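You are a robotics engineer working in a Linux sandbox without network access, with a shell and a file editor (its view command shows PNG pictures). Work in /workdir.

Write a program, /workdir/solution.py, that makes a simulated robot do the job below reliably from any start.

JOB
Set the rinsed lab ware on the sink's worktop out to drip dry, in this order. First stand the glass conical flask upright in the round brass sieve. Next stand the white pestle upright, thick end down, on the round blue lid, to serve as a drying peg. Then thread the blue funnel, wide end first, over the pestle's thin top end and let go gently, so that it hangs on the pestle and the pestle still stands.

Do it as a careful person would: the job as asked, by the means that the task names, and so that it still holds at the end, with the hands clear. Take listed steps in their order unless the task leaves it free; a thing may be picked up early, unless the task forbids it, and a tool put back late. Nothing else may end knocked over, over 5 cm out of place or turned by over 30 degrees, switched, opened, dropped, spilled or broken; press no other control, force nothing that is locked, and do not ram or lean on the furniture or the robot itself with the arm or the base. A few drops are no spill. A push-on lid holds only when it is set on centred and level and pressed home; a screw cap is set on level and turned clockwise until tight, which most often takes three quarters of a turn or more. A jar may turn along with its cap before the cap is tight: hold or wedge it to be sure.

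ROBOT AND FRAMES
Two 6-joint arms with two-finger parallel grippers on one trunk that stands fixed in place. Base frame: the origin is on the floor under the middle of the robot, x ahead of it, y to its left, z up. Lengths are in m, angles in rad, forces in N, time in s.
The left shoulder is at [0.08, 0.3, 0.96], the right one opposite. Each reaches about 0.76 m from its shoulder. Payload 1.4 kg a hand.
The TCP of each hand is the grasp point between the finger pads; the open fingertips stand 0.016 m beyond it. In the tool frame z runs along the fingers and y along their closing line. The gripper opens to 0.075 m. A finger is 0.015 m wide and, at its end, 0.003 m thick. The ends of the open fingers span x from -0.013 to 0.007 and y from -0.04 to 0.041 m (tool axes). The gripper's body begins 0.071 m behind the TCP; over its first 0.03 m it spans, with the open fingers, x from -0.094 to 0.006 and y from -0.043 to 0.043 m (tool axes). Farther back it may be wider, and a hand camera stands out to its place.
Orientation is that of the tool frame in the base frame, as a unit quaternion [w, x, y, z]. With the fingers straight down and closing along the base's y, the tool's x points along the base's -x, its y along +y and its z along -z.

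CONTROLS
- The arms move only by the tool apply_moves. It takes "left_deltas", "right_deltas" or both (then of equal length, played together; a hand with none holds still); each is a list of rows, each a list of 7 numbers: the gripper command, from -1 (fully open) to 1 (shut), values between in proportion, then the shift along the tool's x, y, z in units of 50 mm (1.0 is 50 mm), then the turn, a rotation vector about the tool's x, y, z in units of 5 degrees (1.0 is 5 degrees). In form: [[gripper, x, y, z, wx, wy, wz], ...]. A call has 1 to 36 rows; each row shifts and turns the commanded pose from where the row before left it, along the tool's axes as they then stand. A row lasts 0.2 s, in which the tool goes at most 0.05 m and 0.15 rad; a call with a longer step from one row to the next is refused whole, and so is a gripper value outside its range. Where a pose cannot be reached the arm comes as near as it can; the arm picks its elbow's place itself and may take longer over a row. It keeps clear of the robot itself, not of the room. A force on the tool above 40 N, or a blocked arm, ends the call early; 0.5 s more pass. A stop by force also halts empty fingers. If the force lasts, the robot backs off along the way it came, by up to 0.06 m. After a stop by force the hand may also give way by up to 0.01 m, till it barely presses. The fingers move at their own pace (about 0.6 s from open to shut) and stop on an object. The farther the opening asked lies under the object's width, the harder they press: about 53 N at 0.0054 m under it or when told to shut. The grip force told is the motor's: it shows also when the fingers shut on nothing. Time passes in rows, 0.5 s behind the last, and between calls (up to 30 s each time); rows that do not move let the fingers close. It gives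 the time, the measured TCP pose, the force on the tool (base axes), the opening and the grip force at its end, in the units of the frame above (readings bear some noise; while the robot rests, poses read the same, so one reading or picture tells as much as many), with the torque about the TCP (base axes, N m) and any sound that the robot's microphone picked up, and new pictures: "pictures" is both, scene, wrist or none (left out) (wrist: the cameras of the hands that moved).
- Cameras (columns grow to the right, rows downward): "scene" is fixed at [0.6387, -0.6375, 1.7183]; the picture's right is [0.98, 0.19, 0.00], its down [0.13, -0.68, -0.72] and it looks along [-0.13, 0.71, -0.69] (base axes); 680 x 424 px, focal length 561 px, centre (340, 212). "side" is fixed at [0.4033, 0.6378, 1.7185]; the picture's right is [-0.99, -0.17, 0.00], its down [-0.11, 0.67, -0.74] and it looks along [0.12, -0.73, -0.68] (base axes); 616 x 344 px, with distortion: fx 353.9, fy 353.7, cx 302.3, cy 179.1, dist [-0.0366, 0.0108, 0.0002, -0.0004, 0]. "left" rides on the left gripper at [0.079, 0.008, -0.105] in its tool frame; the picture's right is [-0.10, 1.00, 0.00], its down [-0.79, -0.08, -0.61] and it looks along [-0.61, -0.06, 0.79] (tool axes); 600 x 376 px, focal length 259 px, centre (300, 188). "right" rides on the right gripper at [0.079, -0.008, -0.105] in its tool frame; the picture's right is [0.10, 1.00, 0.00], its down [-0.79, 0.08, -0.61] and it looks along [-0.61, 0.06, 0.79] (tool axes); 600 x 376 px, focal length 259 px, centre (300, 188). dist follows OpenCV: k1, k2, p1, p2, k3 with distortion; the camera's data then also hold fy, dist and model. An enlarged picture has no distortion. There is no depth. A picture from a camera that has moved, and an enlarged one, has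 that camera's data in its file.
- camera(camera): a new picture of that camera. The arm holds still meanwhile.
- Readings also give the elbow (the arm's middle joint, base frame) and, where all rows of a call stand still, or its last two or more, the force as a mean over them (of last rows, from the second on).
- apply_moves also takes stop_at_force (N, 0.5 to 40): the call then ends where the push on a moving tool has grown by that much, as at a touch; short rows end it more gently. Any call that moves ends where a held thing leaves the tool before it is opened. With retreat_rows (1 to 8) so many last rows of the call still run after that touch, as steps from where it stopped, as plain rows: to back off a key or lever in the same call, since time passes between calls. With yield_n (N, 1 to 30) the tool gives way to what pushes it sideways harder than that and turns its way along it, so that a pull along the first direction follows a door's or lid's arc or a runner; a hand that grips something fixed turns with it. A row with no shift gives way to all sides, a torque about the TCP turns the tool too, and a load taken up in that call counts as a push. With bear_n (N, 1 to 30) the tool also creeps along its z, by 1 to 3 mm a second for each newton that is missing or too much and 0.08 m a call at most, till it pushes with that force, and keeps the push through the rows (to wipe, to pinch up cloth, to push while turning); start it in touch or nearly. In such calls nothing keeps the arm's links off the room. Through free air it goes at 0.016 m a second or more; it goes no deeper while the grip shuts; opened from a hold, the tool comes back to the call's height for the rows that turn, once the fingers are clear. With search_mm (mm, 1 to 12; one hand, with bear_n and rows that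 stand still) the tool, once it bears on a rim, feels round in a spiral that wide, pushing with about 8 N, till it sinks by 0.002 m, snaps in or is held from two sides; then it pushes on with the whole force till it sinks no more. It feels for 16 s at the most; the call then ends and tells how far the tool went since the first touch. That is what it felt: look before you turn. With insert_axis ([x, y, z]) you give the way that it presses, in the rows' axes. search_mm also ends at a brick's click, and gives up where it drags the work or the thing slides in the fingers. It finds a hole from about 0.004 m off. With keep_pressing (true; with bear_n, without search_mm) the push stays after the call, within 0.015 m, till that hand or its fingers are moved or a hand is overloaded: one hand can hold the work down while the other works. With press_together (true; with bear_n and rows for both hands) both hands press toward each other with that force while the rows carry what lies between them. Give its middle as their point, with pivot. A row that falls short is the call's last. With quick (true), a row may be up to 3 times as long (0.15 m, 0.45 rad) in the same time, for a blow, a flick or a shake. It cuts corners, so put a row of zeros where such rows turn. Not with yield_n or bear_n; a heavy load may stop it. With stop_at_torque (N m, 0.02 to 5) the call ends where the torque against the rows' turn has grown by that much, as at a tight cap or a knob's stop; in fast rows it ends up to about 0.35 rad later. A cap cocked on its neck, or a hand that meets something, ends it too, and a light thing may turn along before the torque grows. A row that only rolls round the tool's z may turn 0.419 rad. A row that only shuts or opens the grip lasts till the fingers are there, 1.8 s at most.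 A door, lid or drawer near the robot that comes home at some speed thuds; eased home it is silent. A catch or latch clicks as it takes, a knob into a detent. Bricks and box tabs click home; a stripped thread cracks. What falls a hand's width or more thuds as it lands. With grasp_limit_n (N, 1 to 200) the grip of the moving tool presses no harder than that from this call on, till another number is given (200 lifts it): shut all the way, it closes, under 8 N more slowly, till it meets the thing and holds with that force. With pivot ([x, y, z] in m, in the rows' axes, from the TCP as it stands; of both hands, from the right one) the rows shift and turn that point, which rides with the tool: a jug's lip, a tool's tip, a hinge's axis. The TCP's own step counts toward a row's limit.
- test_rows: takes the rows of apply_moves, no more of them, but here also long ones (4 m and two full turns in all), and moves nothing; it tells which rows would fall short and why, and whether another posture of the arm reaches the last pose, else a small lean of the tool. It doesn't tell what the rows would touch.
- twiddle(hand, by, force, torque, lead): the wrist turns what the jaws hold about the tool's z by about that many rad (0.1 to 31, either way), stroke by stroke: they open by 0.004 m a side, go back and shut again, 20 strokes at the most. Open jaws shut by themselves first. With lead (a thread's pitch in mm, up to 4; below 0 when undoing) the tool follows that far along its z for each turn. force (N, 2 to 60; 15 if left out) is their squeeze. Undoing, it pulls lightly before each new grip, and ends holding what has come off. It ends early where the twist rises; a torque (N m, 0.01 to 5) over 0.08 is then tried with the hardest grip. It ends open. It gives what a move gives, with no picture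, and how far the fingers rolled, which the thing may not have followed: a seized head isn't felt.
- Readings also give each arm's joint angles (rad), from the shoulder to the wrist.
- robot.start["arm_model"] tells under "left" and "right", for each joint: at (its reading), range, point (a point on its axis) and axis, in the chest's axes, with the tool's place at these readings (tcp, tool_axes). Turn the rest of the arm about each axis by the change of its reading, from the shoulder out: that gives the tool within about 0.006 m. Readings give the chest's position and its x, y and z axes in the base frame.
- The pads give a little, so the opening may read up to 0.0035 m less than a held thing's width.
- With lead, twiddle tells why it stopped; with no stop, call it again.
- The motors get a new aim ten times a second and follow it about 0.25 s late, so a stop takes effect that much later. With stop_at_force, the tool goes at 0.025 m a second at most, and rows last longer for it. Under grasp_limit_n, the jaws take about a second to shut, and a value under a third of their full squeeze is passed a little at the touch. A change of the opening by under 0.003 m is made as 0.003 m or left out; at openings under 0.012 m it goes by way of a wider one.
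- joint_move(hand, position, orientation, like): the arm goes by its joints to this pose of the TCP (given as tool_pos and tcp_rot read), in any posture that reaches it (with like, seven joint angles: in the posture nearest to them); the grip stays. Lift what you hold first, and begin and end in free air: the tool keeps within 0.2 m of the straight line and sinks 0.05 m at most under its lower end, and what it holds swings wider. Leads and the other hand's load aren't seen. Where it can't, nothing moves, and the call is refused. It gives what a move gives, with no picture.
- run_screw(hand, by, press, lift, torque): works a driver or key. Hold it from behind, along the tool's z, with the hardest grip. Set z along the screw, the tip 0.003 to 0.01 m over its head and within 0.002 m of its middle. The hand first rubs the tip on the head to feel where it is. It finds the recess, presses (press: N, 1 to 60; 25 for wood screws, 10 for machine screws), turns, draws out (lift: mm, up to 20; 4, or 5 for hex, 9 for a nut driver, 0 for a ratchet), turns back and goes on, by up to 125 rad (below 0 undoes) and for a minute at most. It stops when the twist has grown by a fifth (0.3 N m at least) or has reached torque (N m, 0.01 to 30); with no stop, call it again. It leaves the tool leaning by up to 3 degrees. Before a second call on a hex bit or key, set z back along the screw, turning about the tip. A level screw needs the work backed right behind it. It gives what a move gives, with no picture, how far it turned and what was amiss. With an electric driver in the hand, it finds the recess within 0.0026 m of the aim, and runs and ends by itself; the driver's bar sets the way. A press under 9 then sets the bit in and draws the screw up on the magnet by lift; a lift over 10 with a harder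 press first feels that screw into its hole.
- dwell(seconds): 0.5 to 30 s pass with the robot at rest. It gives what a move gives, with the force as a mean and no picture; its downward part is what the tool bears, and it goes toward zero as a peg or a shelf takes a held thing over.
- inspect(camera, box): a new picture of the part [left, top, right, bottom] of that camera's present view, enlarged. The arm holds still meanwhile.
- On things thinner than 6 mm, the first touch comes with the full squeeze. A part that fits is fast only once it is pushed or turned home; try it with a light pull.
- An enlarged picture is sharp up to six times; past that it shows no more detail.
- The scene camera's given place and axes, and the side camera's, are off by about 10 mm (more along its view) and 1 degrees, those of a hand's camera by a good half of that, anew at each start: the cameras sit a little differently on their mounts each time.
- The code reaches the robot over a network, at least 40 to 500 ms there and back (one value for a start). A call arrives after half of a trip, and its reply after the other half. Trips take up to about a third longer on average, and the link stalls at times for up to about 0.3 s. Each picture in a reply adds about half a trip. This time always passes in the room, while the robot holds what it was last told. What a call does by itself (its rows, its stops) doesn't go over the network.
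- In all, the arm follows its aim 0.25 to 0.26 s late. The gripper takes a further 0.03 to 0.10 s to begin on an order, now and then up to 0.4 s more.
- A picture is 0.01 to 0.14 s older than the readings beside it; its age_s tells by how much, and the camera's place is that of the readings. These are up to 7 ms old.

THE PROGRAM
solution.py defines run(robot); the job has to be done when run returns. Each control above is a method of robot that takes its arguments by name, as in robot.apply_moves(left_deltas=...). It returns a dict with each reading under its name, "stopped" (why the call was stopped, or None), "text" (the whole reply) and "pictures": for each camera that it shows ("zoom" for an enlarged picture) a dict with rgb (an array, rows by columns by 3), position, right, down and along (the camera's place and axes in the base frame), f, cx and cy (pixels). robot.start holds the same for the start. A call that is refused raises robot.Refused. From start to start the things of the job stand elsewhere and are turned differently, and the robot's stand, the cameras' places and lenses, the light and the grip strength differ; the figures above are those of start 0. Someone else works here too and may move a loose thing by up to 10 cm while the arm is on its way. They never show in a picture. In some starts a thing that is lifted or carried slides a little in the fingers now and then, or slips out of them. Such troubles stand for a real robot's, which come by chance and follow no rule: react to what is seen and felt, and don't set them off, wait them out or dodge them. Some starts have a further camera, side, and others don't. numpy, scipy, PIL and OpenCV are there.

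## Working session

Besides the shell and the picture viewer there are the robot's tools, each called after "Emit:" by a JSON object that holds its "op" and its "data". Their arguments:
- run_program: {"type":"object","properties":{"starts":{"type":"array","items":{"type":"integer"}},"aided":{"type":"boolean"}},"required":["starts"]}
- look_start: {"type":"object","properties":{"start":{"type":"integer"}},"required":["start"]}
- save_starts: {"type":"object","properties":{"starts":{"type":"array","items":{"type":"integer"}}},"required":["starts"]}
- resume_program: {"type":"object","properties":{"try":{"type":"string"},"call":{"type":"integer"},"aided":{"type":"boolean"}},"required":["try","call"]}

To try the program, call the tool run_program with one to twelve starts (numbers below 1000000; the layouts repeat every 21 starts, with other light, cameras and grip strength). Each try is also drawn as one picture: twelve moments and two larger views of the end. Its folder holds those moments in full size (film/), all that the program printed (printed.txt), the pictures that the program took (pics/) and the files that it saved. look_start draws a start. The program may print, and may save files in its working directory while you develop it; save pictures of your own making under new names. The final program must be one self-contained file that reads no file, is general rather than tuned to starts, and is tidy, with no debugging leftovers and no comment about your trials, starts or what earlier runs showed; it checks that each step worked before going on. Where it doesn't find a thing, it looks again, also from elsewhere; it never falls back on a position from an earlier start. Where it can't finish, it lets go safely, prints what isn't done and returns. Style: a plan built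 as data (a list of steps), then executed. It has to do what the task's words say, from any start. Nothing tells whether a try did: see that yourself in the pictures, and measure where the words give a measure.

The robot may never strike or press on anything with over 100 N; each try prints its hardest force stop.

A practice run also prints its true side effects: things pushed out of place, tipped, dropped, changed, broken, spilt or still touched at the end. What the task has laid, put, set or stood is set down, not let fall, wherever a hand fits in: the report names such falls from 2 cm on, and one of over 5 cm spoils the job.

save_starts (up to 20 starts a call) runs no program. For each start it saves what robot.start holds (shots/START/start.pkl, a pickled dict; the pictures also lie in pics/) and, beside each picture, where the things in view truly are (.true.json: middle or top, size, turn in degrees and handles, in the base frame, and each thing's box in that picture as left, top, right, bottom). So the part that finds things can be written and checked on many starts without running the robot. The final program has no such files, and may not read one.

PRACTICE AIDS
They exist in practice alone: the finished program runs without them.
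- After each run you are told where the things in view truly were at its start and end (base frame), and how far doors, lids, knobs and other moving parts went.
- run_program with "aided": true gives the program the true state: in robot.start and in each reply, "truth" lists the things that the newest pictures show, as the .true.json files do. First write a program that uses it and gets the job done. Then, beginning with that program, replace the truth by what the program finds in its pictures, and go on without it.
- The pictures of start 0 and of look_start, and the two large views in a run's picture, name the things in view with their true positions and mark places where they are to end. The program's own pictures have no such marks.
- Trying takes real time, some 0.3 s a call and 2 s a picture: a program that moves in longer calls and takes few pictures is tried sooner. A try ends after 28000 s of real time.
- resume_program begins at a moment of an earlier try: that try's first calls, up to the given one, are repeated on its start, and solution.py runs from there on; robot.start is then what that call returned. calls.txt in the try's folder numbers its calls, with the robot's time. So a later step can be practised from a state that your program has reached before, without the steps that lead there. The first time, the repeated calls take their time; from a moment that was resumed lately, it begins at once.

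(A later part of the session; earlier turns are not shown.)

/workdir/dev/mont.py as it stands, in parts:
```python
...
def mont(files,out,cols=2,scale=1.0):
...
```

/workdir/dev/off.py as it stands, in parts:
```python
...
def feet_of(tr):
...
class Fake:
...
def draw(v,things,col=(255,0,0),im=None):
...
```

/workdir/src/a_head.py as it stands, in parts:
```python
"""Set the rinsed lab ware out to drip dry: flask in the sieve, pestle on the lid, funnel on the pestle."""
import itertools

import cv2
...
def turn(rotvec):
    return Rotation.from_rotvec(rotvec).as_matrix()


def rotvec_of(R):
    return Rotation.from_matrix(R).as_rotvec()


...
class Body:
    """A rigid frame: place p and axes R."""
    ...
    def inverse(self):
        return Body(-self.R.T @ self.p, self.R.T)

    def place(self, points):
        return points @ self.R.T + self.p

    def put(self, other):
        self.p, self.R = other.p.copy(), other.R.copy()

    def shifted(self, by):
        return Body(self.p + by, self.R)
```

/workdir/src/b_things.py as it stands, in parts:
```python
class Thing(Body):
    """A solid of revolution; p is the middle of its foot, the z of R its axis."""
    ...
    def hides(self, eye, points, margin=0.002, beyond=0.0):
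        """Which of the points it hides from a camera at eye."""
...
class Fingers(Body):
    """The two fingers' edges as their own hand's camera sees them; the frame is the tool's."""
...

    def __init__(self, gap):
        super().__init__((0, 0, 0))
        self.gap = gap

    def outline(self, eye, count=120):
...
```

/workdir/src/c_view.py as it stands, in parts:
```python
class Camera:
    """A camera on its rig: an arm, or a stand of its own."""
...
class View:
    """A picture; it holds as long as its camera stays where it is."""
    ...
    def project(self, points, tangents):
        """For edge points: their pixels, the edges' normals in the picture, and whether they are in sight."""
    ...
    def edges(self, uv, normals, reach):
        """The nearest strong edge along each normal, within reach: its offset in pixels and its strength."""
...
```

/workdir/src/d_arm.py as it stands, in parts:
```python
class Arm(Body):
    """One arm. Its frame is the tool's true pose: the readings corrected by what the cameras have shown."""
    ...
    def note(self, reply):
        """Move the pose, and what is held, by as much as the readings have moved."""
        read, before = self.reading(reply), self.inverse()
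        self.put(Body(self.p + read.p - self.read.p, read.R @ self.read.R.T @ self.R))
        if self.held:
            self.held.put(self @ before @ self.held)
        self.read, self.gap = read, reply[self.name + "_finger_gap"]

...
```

View /tmp/a.png

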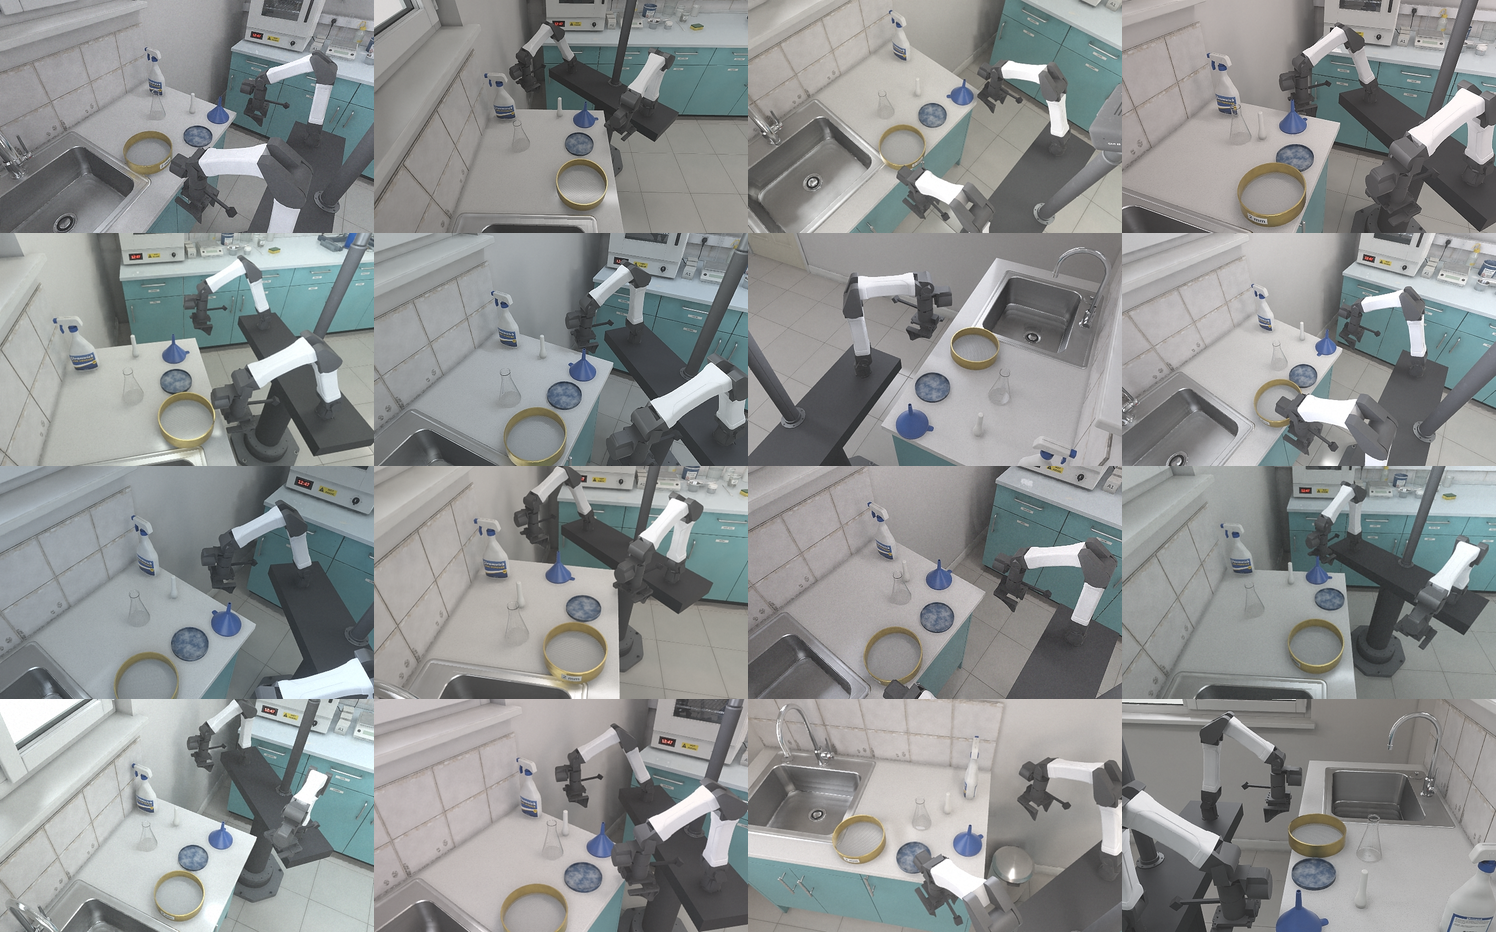

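```bash
cd /workdir; python - <<'E'
s=open('src/a_head.py').read()
s=s.replace('import itertools\n','import copy\nimport itertools\n')
s=s.replace('''    def shifted(self, by):
        return Body(self.p + by, self.R)
''','''    def shifted(self, by):
        return Body(self.p + by, self.R)

    def moved(self, twist):
        """A copy, shifted by twist[:3] and turned about its origin by twist[3:]."""
        twin = copy.copy(self)
        twin.p, twin.R = self.p + twist[:3], turn(twist[3:]) @ self.R
        return twin

    def twist_to(self, other):
        return np.r_[other.p - self.p, rotvec_of(other.R @ self.R.T)]
''')
open('src/a_head.py','w').write(s)
s=open('src/b_things.py').read()
s=s.replace('''        super().__init__((0, 0, 0))
        self.gap = gap
''','''        super().__init__(arm.p, arm.R)
        self.gap = arm.gap
''').replace("def __init__(self, gap):\n        super().__init__(arm.p","def __init__(self, arm):\n        super().__init__(arm.p")
open('src/b_things.py','w').write(s)
s=open('src/c_view.py').read()
s+='''
    def outline(self, model, others, count):
        """A model's edges, less those behind the others, and the share of them that this leaves."""
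        eye = self.camera.eye.p
        points, tangents = model.outline(eye, count)
        free = np.ones(len(points), bool)
        for other in others:
            free &= ~other.hides(eye, points)
        return points[free], tangents[free], free.mean()

    def seek(self, model, root, others):
        """The likeliest pose of a model by random search, as multiples of the columns of root."""
        points, tangents, _ = self.outline(model, others, 60)
        scale, rng = self.scale(points.mean(0)), np.random.default_rng(0)
        unsure = np.linalg.norm(root[:3]) + 0.08 * np.linalg.norm(root[3:])
        tries = 1.25 * rng.normal(size=(int(np.clip(3e7 * unsure ** 2, 200, 8000)), 6))
        best = np.zeros((1, 6))
        for blur, keep in ((0.003, 60), (0.002, 30), (0.002, 10), (0.0012, 5), (0.0012, 1)):
            tries = np.vstack([best, tries])
            twists = tries @ root.T
            spin = turn(-twists[:, 3:])
            merit = self.evidence((points - model.p) @ spin + model.p + twists[:, None, :3], tangents @ spin,
                                  blur * scale) - 0.005 * (tries ** 2).sum(1)
            best = tries[np.argsort(-merit)[:keep]]
            size = (len(best) * min(25, len(tries) // keep + 10), 6)
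            tries = best[rng.integers(len(best), size=size[0])] \\
                + min(0.6, 3 * blur / unsure) * rng.normal(size=size) * rng.uniform(0.2, 1.5, (size[0], 1))
        return best[0]

    def locate(self, model, doubt, others=()):
        """Fit a model whose pose has the covariance doubt. Gives the fitted model, its covariance, the evidence."""
        root, eye = np.linalg.cholesky(doubt), self.camera.eye
        points, tangents, share = self.outline(model, others, 60)
        if share < 0.15 or share * self.project(points, tangents)[2].mean() < 0.15:
            return model, doubt, 0.0
        x, scale = self.seek(model, root, others), self.scale(points.mean(0))
        for reach in (0.0025, 0.0018, 0.0012, 0.0012):
            reach, guess = max(2.0, round(reach * scale)), model.moved(root @ x)
            points, tangents, share = self.outline(guess, others, 140)
            uv, n, shown = self.project(points, tangents)
            if shown.sum() < 12:
                return model, doubt, 0.0
            offset, strength = self.edges(uv, n, reach)
            q = eye.inverse().place(points)
            slope = (np.c_[n, -(n * q[:, :2]).sum(1) / q[:, 2]] * self.f / q[:, 2:]) @ eye.R.T
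            J = np.c_[slope, np.cross(points - guess.p, slope)] @ root
            trust = shown * strength ** 2 / (strength ** 2 + 0.5) / (0.3 ** 2 + (0.0004 * scale) ** 2) / 8
            step = np.zeros(6)
            for width in (1.0, 0.7, 0.5, 0.5):
                weight = trust / (1 + ((offset - J @ step) / (width * reach)) ** 2) ** 2
                sureness = J.T @ (J * weight[:, None]) + np.eye(6)
                step = np.linalg.solve(sureness, J.T @ (weight * offset) - x)
            x = x + step
        evidence = share * self.evidence(points, tangents, 0.0012 * scale)
        return model.moved(root @ x), root @ np.linalg.solve(sureness, root.T), float(evidence)
'''
open('src/c_view.py','w').write(s)
E
cat > src/f_sight.py <<'E'


def variances(shift, tilt):
    """A pose's covariance from its spread in mm and in degrees."""
    return np.diag(np.r_[np.ones(3) * shift / 1000, np.ones(3) * np.radians(tilt)] ** 2)


def carried(body, by):
    """How a small twist of the frame by moves a body that rides with it."""
    link = np.eye(6)
    link[:3, 3:] = np.cross(body.p - by.p, np.eye(3))
    return link


class Sight:
    """Where things, arms and cameras are, and how surely: a Kalman filter over their poses, fed by pictures."""
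    EASE = ("sieve", "funnel", "lid", "flask", "pestle")

    def __init__(self, robot, arms):
        self.robot, self.arms = robot, arms
        hands = {arm.name: arm for arm in arms}
        self.cameras = sorted((Camera(name, picture, hands.get(name)) for name, picture in robot.start["pictures"].items()),
                              key=lambda camera: camera.rig in arms)
        self.things = {name: Thing(name) for name in self.EASE}
        self.known = []
        self.bodies = [camera.rig for camera in self.cameras] + list(self.things.values())
        self.doubt = np.zeros((6 * len(self.bodies),) * 2)
        for camera in self.cameras:
            self.forget(camera.rig, variances(8, 3) if camera.rig in arms else variances(10, 0.8))

    def pick_out(self, body):
        """The matrix that takes a body's twist out of the twists of all."""
        return np.eye(len(self.doubt))[6 * self.bodies.index(body):][:6]

    def relation(self, body, frame):
        """The matrix that gives a body's twist against a frame."""
        return self.pick_out(body) - carried(body, frame) @ self.pick_out(frame)

    def between(self, body, frame):
        H = self.relation(body, frame)
        return H @ self.doubt @ H.T

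    def loosen(self, body, noise, rider=None):
        G = self.pick_out(body) + (carried(rider, body).T @ self.pick_out(rider) if rider else 0)
        self.doubt += G.T @ noise @ G

    def forget(self, body, noise):
        keep = 1 - self.pick_out(body).sum(0)
        self.doubt *= np.outer(keep, keep)
        self.loosen(body, noise)

    def age(self):
        """Allow for the error that the arms' readings have gathered since the last look, and for slips."""
        for arm in self.arms:
            twist, arm.sighted = arm.sighted.twist_to(arm.read), arm.read
            way = np.linalg.norm(twist[:3]) + 0.25 * np.linalg.norm(twist[3:])
            if way > 0.0005:
                self.loosen(arm, variances(min(0.7 + 35 * way, 9), min(0.2 + 8 * way, 2.5)), arm.held)
            if arm.held:
                self.loosen(arm.held, variances(min(0.5 + 30 * way, 3), min(0.5 + 30 * way, 3)))
        for body in self.known + [camera.rig for camera in self.cameras]:
            self.loosen(body, variances(0.2, 0.01))

    def calibrate(self, camera):
        """Find from the fingers' edges how a hand's camera really sits."""
        fingers = Fingers(camera.rig)
        seen, _, evidence = self.view(camera, fingers.outline(None)[0], 0.02, ()).locate(fingers, variances(9, 0.4))
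        if evidence > 0.15:
            camera.mount = seen.inverse() @ camera.eye
        return evidence

    def view(self, camera, points, margin, arms):
        """An enlarged picture of the points with a margin round them, or None."""
        box = camera.box((points[:, None] + margin * np.vstack([np.eye(3), -np.eye(3)])).reshape(-1, 3))
        return box and View(camera, self.robot.inspect(camera=camera.name, box=box)["pictures"]["zoom"], arms)

    def update(self, view, thing):
        """Learn from one thing in one picture; gives the evidence that it is there."""
        rig = view.camera.rig
        H, before = self.relation(thing, rig), self.between(thing, rig)
        seen, after, evidence = view.locate(thing, before, [other for other in self.known if other is not thing])
        if evidence > SEEN:
            gain, relative = self.doubt @ H.T @ np.linalg.inv(before), rig.inverse() @ seen
            for _ in range(3):
                for body, twist in zip(self.bodies, (gain @ thing.twist_to(rig @ relative)).reshape(-1, 6)):
                    body.put(body.moved(twist))
            self.doubt -= gain @ (before - after) @ gain.T
        return evidence

    def weigh(self, views, things):
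        """Learn from things in pictures; gives for each the evidence that it is about where it was thought."""
        votes = dict.fromkeys(things, 0.0)
        for view, thing in itertools.product(views, sorted(things, key=lambda thing: self.EASE.index(thing.name))):
            votes[thing] += self.update(view, thing)
        return votes
E
sed -i 's/^CHANCE = 0.25.*/&\nSEEN = 0.1  # the evidence from which a thing counts as seen in a picture/' src/a_head.py
cat > dev/t2.py <<'E'
from off import *
# finger calibration on start pictures
R=[];t0=time.time()
for s in range(40):
    st=pickle.load(open(f'../shots/{s}/start.pkl','rb'))
    for h in('left','right'):
        a=Arm(Fake(st),h); c=Camera(h,st['pictures'][h],a); v=View(c,st['pictures'][h])
        f=Fingers(a); seen,C,e=v.locate(f,variances(9,.4)); m=seen.inverse()@c.eye
        d=c.mount.inverse()@m
        seen2,_,e2=v.locate(f.moved(np.r_[.003,-.003,.003,0,0,0]),variances(9,.4))
        R.append(np.r_[d.p*1000,np.degrees(rotvec_of(d.R)),e,np.linalg.norm(seen2.p-seen.p)*1000,np.sqrt(np.diag(C))[:3]*1000])
R=np.array(R); print(time.time()-t0); print(R.mean(0),R.std(0),abs(R).max(0),np.sort(R[:,6])[:6],np.sort(R[:,7])[-6:],sep='\n')
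E
cd dev; python t2.py
```

```text
14.979837894439697
[-0.339 -1.48   0.566  0.005  0.001  0.009  0.693  0.016  0.287  0.218  0.664]
[3.499 3.14  7.292 0.098 0.089 0.228 0.027 0.003 0.028 0.005 0.057]
[ 9.288 10.967 26.621  0.241  0.2    0.507  0.721  0.025  0.364  0.233  0.798]
[0.535 0.595 0.643 0.653 0.658 0.661]
[0.021 0.022 0.022 0.022 0.024 0.025]
```

```bash
cd /workdir; cat > dev/t3.py <<'E'
from off import *
s=int(sys.argv[1]); show=sys.argv[2:]
L=pickle.load(open(f'../runs/008_start{s}/log.pkl','rb')); st=L[0][1]
arms=[Arm(Fake(st),'left'),Arm(Fake(st),'right')]; S=Sight(Fake(st),arms); cam={c.name:c for c in S.cameras}
for a in arms:
    c=cam[a.name]; seen,_,e=View(c,st['pictures'][a.name]).locate(Fingers(a),variances(9,.4)); c.mount=seen.inverse()@c.eye
T=feet_of(st['truth'])
for k,t in S.things.items(): t.p=T[k]+[.003,-.004,0]; S.forget(t,variances(np.array([10,10,.5]),.3)); S.known.append(t)
last=None; ims=[]
for tag,d in L[1:]:
    stage,c=tag.rsplit(':',1); k=stage.split(':')[0]; r=d['r']; T=feet_of(d['truth'])
    if 'arms' in d and stage!=last:
        last=stage
        for a in arms:
            p,R,g=d['arms'][a.name]; q=Rotation.from_matrix(R).as_quat()
            if stage.endswith('open') and a.held: a.held=None; S.loosen(S.things[k],variances(2,2))
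            a.note({a.name+'_tool_pos':p,a.name+'_tcp_rot':[q[3],*q[:3]],a.name+'_finger_gap':g})
            if stage.endswith('shut') and g<.06: a.held=S.things[k]; S.loosen(a.held,variances(2.5,2.5))
        S.age()
        if k in T and stage.endswith('stand') and np.linalg.norm(S.things[k].p-T[k])>.04:
            S.things[k].p=T[k]+S.things['lid'].p-T['lid']; S.forget(S.things[k],variances(np.array([4,4,.5]),.3))
    v=View(cam[c],r['pictures'].get(c) or r['pictures']['zoom'],arms); t0=time.time()
    votes=S.weigh([v],S.known); ref='pestle' if k=='funnel' and ':hover' in tag or 'funnel:down' in tag else 'lid'
    o=''
    if k in T:
        th=S.things[k]; o='err%s sd%s tilt %.1f/%.1f'%(np.round((th.p-S.things[ref].p-T[k]+T[ref])*1000,1),np.round(np.sqrt(np.diag(S.between(th,S.things[ref]))[:3])*1000,1),th.tilt,d['truth'][k]['tilt'])
    if c in('left','right'):
        a=cam[c].rig; w=a.read.inverse()@a; o+=' arm%s%s'%(np.round((a.p-a.read.p)*1000),np.round(np.degrees(rotvec_of(w.R)),1))
    print(tag.ljust(24),' '.join(('%5.2f'%e if e else '    .') for e in votes.values()),o,'%.1fs'%(time.time()-t0))
    if tag in show: ims.append(draw(v,S.known))
if ims: mont(ims,'/tmp/a.png',2,1)
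E
cd dev; python t3.py 0 survey:right flask:stand:left flask:lift:left pestle:stand:right pestle:hoverzoom:left funnel:hoverzoom:scene
```

```text
survey:scene              0.71  0.64  0.72  0.43  0.47  0.4s
survey:left               0.69  0.69  0.74  0.18  0.39  arm[-6.  4. -0.][ 0.2  1.4 -0.3] 0.2s
survey:right              0.53  0.60  0.73  0.20  0.39  arm[-3. -8.  2.][ 3.6  2.1 -0.3] 0.2s
flask:stand:scene         0.14  0.56  0.72  0.51  0.44 err[ 4.4  2.5 -0. ] sd[1.1 2.5 1.1] tilt 0.2/0.0 0.2s
flask:stand:left             .     .     .  0.11     . err[4.4 2.6 0.1] sd[1.1 2.5 1.1] tilt 0.2/0.0 arm[ -6.   2. -11.][ 1.   2.7 -1.8] 0.2s
flask:near:left              .     .     .     .     . err[4.4 2.6 0.1] sd[1.1 2.5 1.1] tilt 0.2/0.0 arm[ -6.   2. -11.][ 1.   2.7 -1.8] 0.0s
flask:at:left                .     .     .     .     . err[4.4 2.6 0.1] sd[1.2 2.5 1.2] tilt 0.2/0.0 arm[ -6.   2. -11.][ 1.   2.7 -1.8] 0.0s
flask:shut:scene          0.03  0.64  0.73  0.29  0.44 err[ 5.1  3.8 -1.6] sd[1.1 2.9 2.1] tilt 0.3/0.0 0.2s
flask:shut:left              .     .     .     .     . err[ 5.1  3.8 -1.6] sd[1.1 2.9 2.1] tilt 0.3/0.0 arm[ -6.   2. -11.][ 1.   2.7 -1.9] 0.0s
flask:lift:scene          0.22  0.66  0.73  0.36  0.43 err[1.3 2.2 0.5] sd[1.2 3.3 2.6] tilt 4.2/5.0 0.2s
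flask:lift:left              .     .     .     .     . err[1.3 2.2 0.5] sd[1.2 3.3 2.6] tilt 4.2/5.0 arm[ -6.   1. -11.][ 1.   2.6 -2.2] 0.0s
flask:hover:scene         0.21  0.64  0.73  0.29  0.41 err[-2.7 -6.4 14.2] sd[1.9 3.3 2.9] tilt 4.7/5.0 0.2s
flask:hover:side          0.55  0.41  0.08 -0.29  0.24 err[-0.  -7.2 14.5] sd[1.7 3.3 2.9] tilt 4.7/5.0 0.2s
flask:hover:left             .  0.24     .  0.28 -0.06 err[ 0.2 -8.7 15.9] sd[1.7 2.6 2.4] tilt 4.6/5.0 arm[-13.  -3. -15.][-1.   1.4 -1.9] 0.2s
flask:hover:right         0.51  0.71  0.31 -0.14  0.54 err[-0.5 -9.  16.9] sd[1.7 2.6 2.4] tilt 4.6/5.0 arm[  4. -16. -16.][ 4.4  1.2 -2.1] 0.2s
flask:hoverzoom:scene    -0.06     .     .  0.45     . err[-0.6 -8.1 16.4] sd[1.6 2.  1.8] tilt 4.7/5.0 0.1s
flask:hoverzoom:side      0.32     .  0.04 -0.15     . err[-0.9 -8.  16.4] sd[1.6 2.  1.8] tilt 4.7/5.0 0.1s
flask:hoverzoom:right     0.39     . -0.03 -0.17     . err[-0.9 -8.  16.4] sd[1.6 2.  1.8] tilt 4.7/5.0 arm[  4. -17. -16.][ 4.3  1.3 -2.2] 0.2s
flask:down6:scene         0.18  0.65  0.73  0.05  0.43 err[ 0.1 -9.4 16. ] sd[4.  4.2 4. ] tilt 3.8/4.0 0.2s
flask:down2:scene         0.19  0.66  0.73  0.07  0.46 err[ 0.8 -9.4 14.8] sd[4.2 4.4 4.1] tilt 3.5/4.0 0.2s
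flask:down-2:scene        0.17  0.66  0.73  0.05  0.43 err[ 0.9 -8.7 14.3] sd[4.4 4.6 4.4] tilt 2.5/3.0 0.2s
flask:down-5:scene        0.16  0.66  0.73  0.01  0.44 err[ 1.3 -9.1 14.2] sd[4.6 4.7 4.5] tilt 2.1/3.0 0.2s
flask:open:scene          0.18  0.67  0.73  0.12  0.44 err[ 4.5 -8.8 15. ] sd[1.8 4.5 3.3] tilt 1.8/0.0 0.2s
flask:open:right          0.55  0.71  0.33 -0.06  0.53 err[ 4.6 -8.9 15.2] sd[1.8 4.5 3.3] tilt 1.8/0.0 arm[  3. -16. -16.][ 4.4  1.2 -2.1] 0.1s
flask:back:scene          0.15  0.66  0.73  0.18  0.45 err[ 4.3 -8.3 15.4] sd[1.7 4.4 3.1] tilt 2.0/0.0 0.2s
pestle:stand:scene        0.26  0.34  0.26  0.19  0.37 err[-0.  -4.9  1.3] sd[1.6 1.7 1. ] tilt 0.7/0.0 0.2s
pestle:stand:right           .  0.38     .     .  0.39 err[-0.5 -5.4  1.2] sd[1.6 1.7 1. ] tilt 0.7/0.0 arm[ 1. -1. -9.][2.9 2.4 0.8] 0.2s
pestle:near:right            .  0.33     .     .  0.50 err[-0.5 -5.5  1.1] sd[1.6 1.7 1. ] tilt 0.7/0.0 arm[ 1. -1. -9.][3.1 2.4 0.8] 0.1s
pestle:at:right              .  0.28     .     .  0.58 err[-0.4 -5.5  1. ] sd[1.7 1.7 1. ] tilt 0.7/0.0 arm[ 1. -1. -9.][3.2 2.6 0.8] 0.1s
pestle:shut:scene         0.25     .  0.30  0.19  0.15 err[ -1.6 -11.1   0.3] sd[1.7 2.2 2.5] tilt 2.7/2.0 0.2s
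pestle:shut:right            .  0.28     .     .  0.29 err[-1.2 -9.4 -2.6] sd[1.7 1.8 1.2] tilt 2.5/2.0 arm[ 0. -2. -9.][3.2 2.7 0.7] 0.1s
pestle:lift:scene         0.16  0.15  0.10  0.20  0.20 err[ -4.1 -10.2   0.6] sd[1.7 2.2 2.8] tilt 0.6/4.0 0.2s
pestle:lift:right            .  0.26     .     .  0.35 err[-4.  -9.8 -0.2] sd[1.7 1.8 1.3] tilt 0.6/4.0 arm[  0.  -2. -10.][3.  2.9 0.6] 0.1s
pestle:hover:scene        0.22  0.66  0.67  0.19  0.31 err[-1.2 -5.5  4.1] sd[1.2 5.3 6.5] tilt 2.8/4.0 0.2s
pestle:hover:side         0.62  0.40  0.23 -0.17  0.15 err[  0.3 -14.   14.5] sd[0.5 0.9 0.9] tilt 3.3/4.0 0.2s
pestle:hover:right        0.30  0.27  0.05  0.10  0.08 err[  0.3 -14.2  14. ] sd[0.5 0.9 0.9] tilt 3.0/4.0 arm[  6. -14.  -5.][ 1.2  3.4 -1.9] 0.3s
pestle:hover:left         0.63  0.28  0.22 -0.07 -0.07 err[  0.2 -13.7  13.4] sd[0.5 0.9 0.9] tilt 3.0/4.0 arm[-10. -28.  -5.][-1.5  1.3 -2.6] 0.2s
pestle:hoverzoom:scene    0.01  0.33  0.64     .  0.36 err[  0.2 -13.9  13.4] sd[0.4 0.7 0.8] tilt 2.8/4.0 0.2s
pestle:hoverzoom:side     0.11  0.02 -0.01     . -0.01 err[  0.2 -13.9  13.4] sd[0.4 0.7 0.8] tilt 2.8/4.0 0.2s
pestle:hoverzoom:left     0.22  0.28  0.03     . -0.10 err[  0.2 -13.9  13.4] sd[0.4 0.7 0.8] tilt 2.8/4.0 arm[-10. -28.  -5.][-1.5  1.3 -2.6] 0.2s
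pestle:down6:scene        0.21  0.66  0.58  0.17  0.37 err[  0.3 -12.6  14.2] sd[0.6 1.4 1.6] tilt 3.0/4.0 0.2s
pestle:down2:scene        0.20  0.66  0.56  0.18  0.35 err[ -0.  -13.5  15. ] sd[0.6 1.5 1.8] tilt 3.1/4.0 0.2s
pestle:down-2:scene       0.20  0.67  0.56  0.19  0.32 err[  3.1 -11.3  14.1] sd[0.6 1.8 2.1] tilt 2.5/2.0 0.2s
pestle:down-5:scene       0.19  0.66  0.55  0.18  0.33 err[  4.  -10.6  13.8] sd[0.6 1.8 2.2] tilt 2.6/2.0 0.2s
pestle:open:scene         0.19  0.66  0.56  0.18  0.12 err[ 2.3 -8.5 12.7] sd[0.7 2.2 2.7] tilt 2.7/0.0 0.2s
pestle:open:left          0.63  0.07  0.28 -0.07 -0.05 err[ 2.3 -8.5 12.7] sd[0.7 2.2 2.7] tilt 2.7/0.0 arm[ -9. -27.  -5.][-1.4  1.2 -2.5] 0.2s
pestle:back:scene         0.22  0.66  0.58  0.18  0.50 err[ 2.1 -8.8 12.5] sd[0.6 2.1 2.7] tilt 1.0/0.0 0.2s
funnel:stand:scene        0.21  0.58     .  0.17 -0.01 err[-0.2 -5.5  1.5] sd[0.9 1.2 0.8] tilt 0.8/0.0 0.2s
funnel:stand:right        0.13  0.39     .     .     . err[-0.1 -5.5  1.5] sd[0.9 1.2 0.8] tilt 0.8/0.0 arm[ -8.  -6. -11.][ 3.7  1.7 -0.4] 0.2s
funnel:near:right            .  0.43     .     .     . err[-0.1 -5.5  1.4] sd[0.9 1.3 0.8] tilt 0.8/0.0 arm[ -7.  -7. -10.][ 3.7  1.9 -0. ] 0.1s
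funnel:at:right              .  0.46     .     .     . err[-0.2 -5.5  1.4] sd[1.  1.3 0.9] tilt 0.8/0.0 arm[-5. -5. -9.][3.5 2.4 0.5] 0.1s
funnel:shut:scene         0.13  0.32  0.13  0.18     . err[ 0.2 -6.   2.4] sd[1.  1.8 2.1] tilt 1.5/0.0 0.2s
funnel:shut:right            .  0.37     .     .     . err[ 0.2 -5.5  1.6] sd[1.  1.3 1. ] tilt 1.5/0.0 arm[-4. -5. -9.][3.4 2.6 0.5] 0.1s
funnel:lift:scene         0.10  0.29  0.17  0.19     . err[-2.5 -6.4  6.2] sd[1.  1.8 2. ] tilt 1.5/2.0 0.2s
funnel:lift:right            .  0.37     .     .     . err[-2.5 -6.4  6.2] sd[1.  1.6 1.8] tilt 1.4/2.0 arm[-3. -5. -9.][3.4 2.7 0.5] 0.1s
funnel:hover:scene        0.14  0.39  0.63  0.17  0.37 err[ -2.4   9.8 -10. ] sd[1.4 4.1 3.8] tilt 1.5/2.0 0.2s
funnel:hover:side         0.66  0.34  0.26 -0.19  0.28 err[-0.6 -0.5 -0.8] sd[0.7 1.6 0.9] tilt 2.1/2.0 0.2s
funnel:hover:right           .  0.35     .  0.14     . err[-0.6 -0.5 -0.8] sd[0.7 1.6 0.9] tilt 2.1/2.0 arm[  3. -12.   2.][ 2.5  4.8 -1. ] 0.2s
funnel:hover:left         0.63  0.05  0.26 -0.09  0.22 err[-0.5 -0.6 -0.7] sd[0.7 1.1 0.7] tilt 2.1/2.0 arm[ -8. -27.  -5.][-1.2  1.3 -3. ] 0.2s
funnel:hoverzoom:scene   -0.03  0.41  0.35  0.21  0.39 err[-0.6 -0.5 -0.7] sd[0.6 1.1 0.7] tilt 2.1/2.0 0.2s
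funnel:hoverzoom:side        .  0.52  0.08     .  0.28 err[-0.6 -0.6 -0.6] sd[0.6 1.  0.6] tilt 2.1/2.0 0.1s
funnel:hoverzoom:left     0.12 -0.16  0.17     .  0.16 err[-0.6 -0.6 -0.6] sd[0.6 0.9 0.5] tilt 2.1/2.0 arm[ -8. -27.  -5.][-1.2  1.4 -3. ] 0.1s
funnel:down12:scene       0.16  0.35  0.47  0.18     . err[-1.1  1.8 -2. ] sd[0.7 2.5 2.6] tilt 2.9/2.0 0.2s
funnel:down6:scene        0.18  0.38  0.46  0.18     . err[-1.3  2.5 -4.3] sd[0.7 2.2 2.3] tilt 1.7/1.0 0.2s
funnel:down2:scene        0.20  0.37  0.44  0.18     . err[-1.   3.3 -5.2] sd[0.8 2.  2.2] tilt 1.0/1.0 0.1s
funnel:down-2:scene       0.18  0.36  0.45  0.18     . err[ 0.6  5.7 -7.8] sd[0.9 1.9 2.1] tilt 0.8/0.0 0.1s
funnel:open:scene         0.19  0.28  0.46  0.18     . err[ 2.4 -3.5  8.6] sd[0.6 2.1 2.4] tilt 3.5/1.0 0.2s
funnel:open:left          0.63  0.15  0.26 -0.08 -0.03 err[ 2.6 -5.1 10.4] sd[0.5 0.6 0.6] tilt 3.6/1.0 arm[ -8. -27.  -5.][-1.2  1.4 -3.1] 0.2s
funnel:back:scene         0.19  0.44  0.46  0.18     . err[ 2.6 -5.4 10.3] sd[0.4 0.6 0.6] tilt 4.0/1.0 0.1s
end:scene                 0.17  0.57  0.46  0.17  0.00  0.2s
end:left                  0.63  0.15  0.33 -0.08  0.02  arm[ -8. -26.  -5.][-1.2  1.4 -3.1] 0.1s
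end:right                 0.33  0.21  0.42     . -0.06  arm[-9. -5.  7.][ 5.3  2.5 -1.6] 0.1s
```

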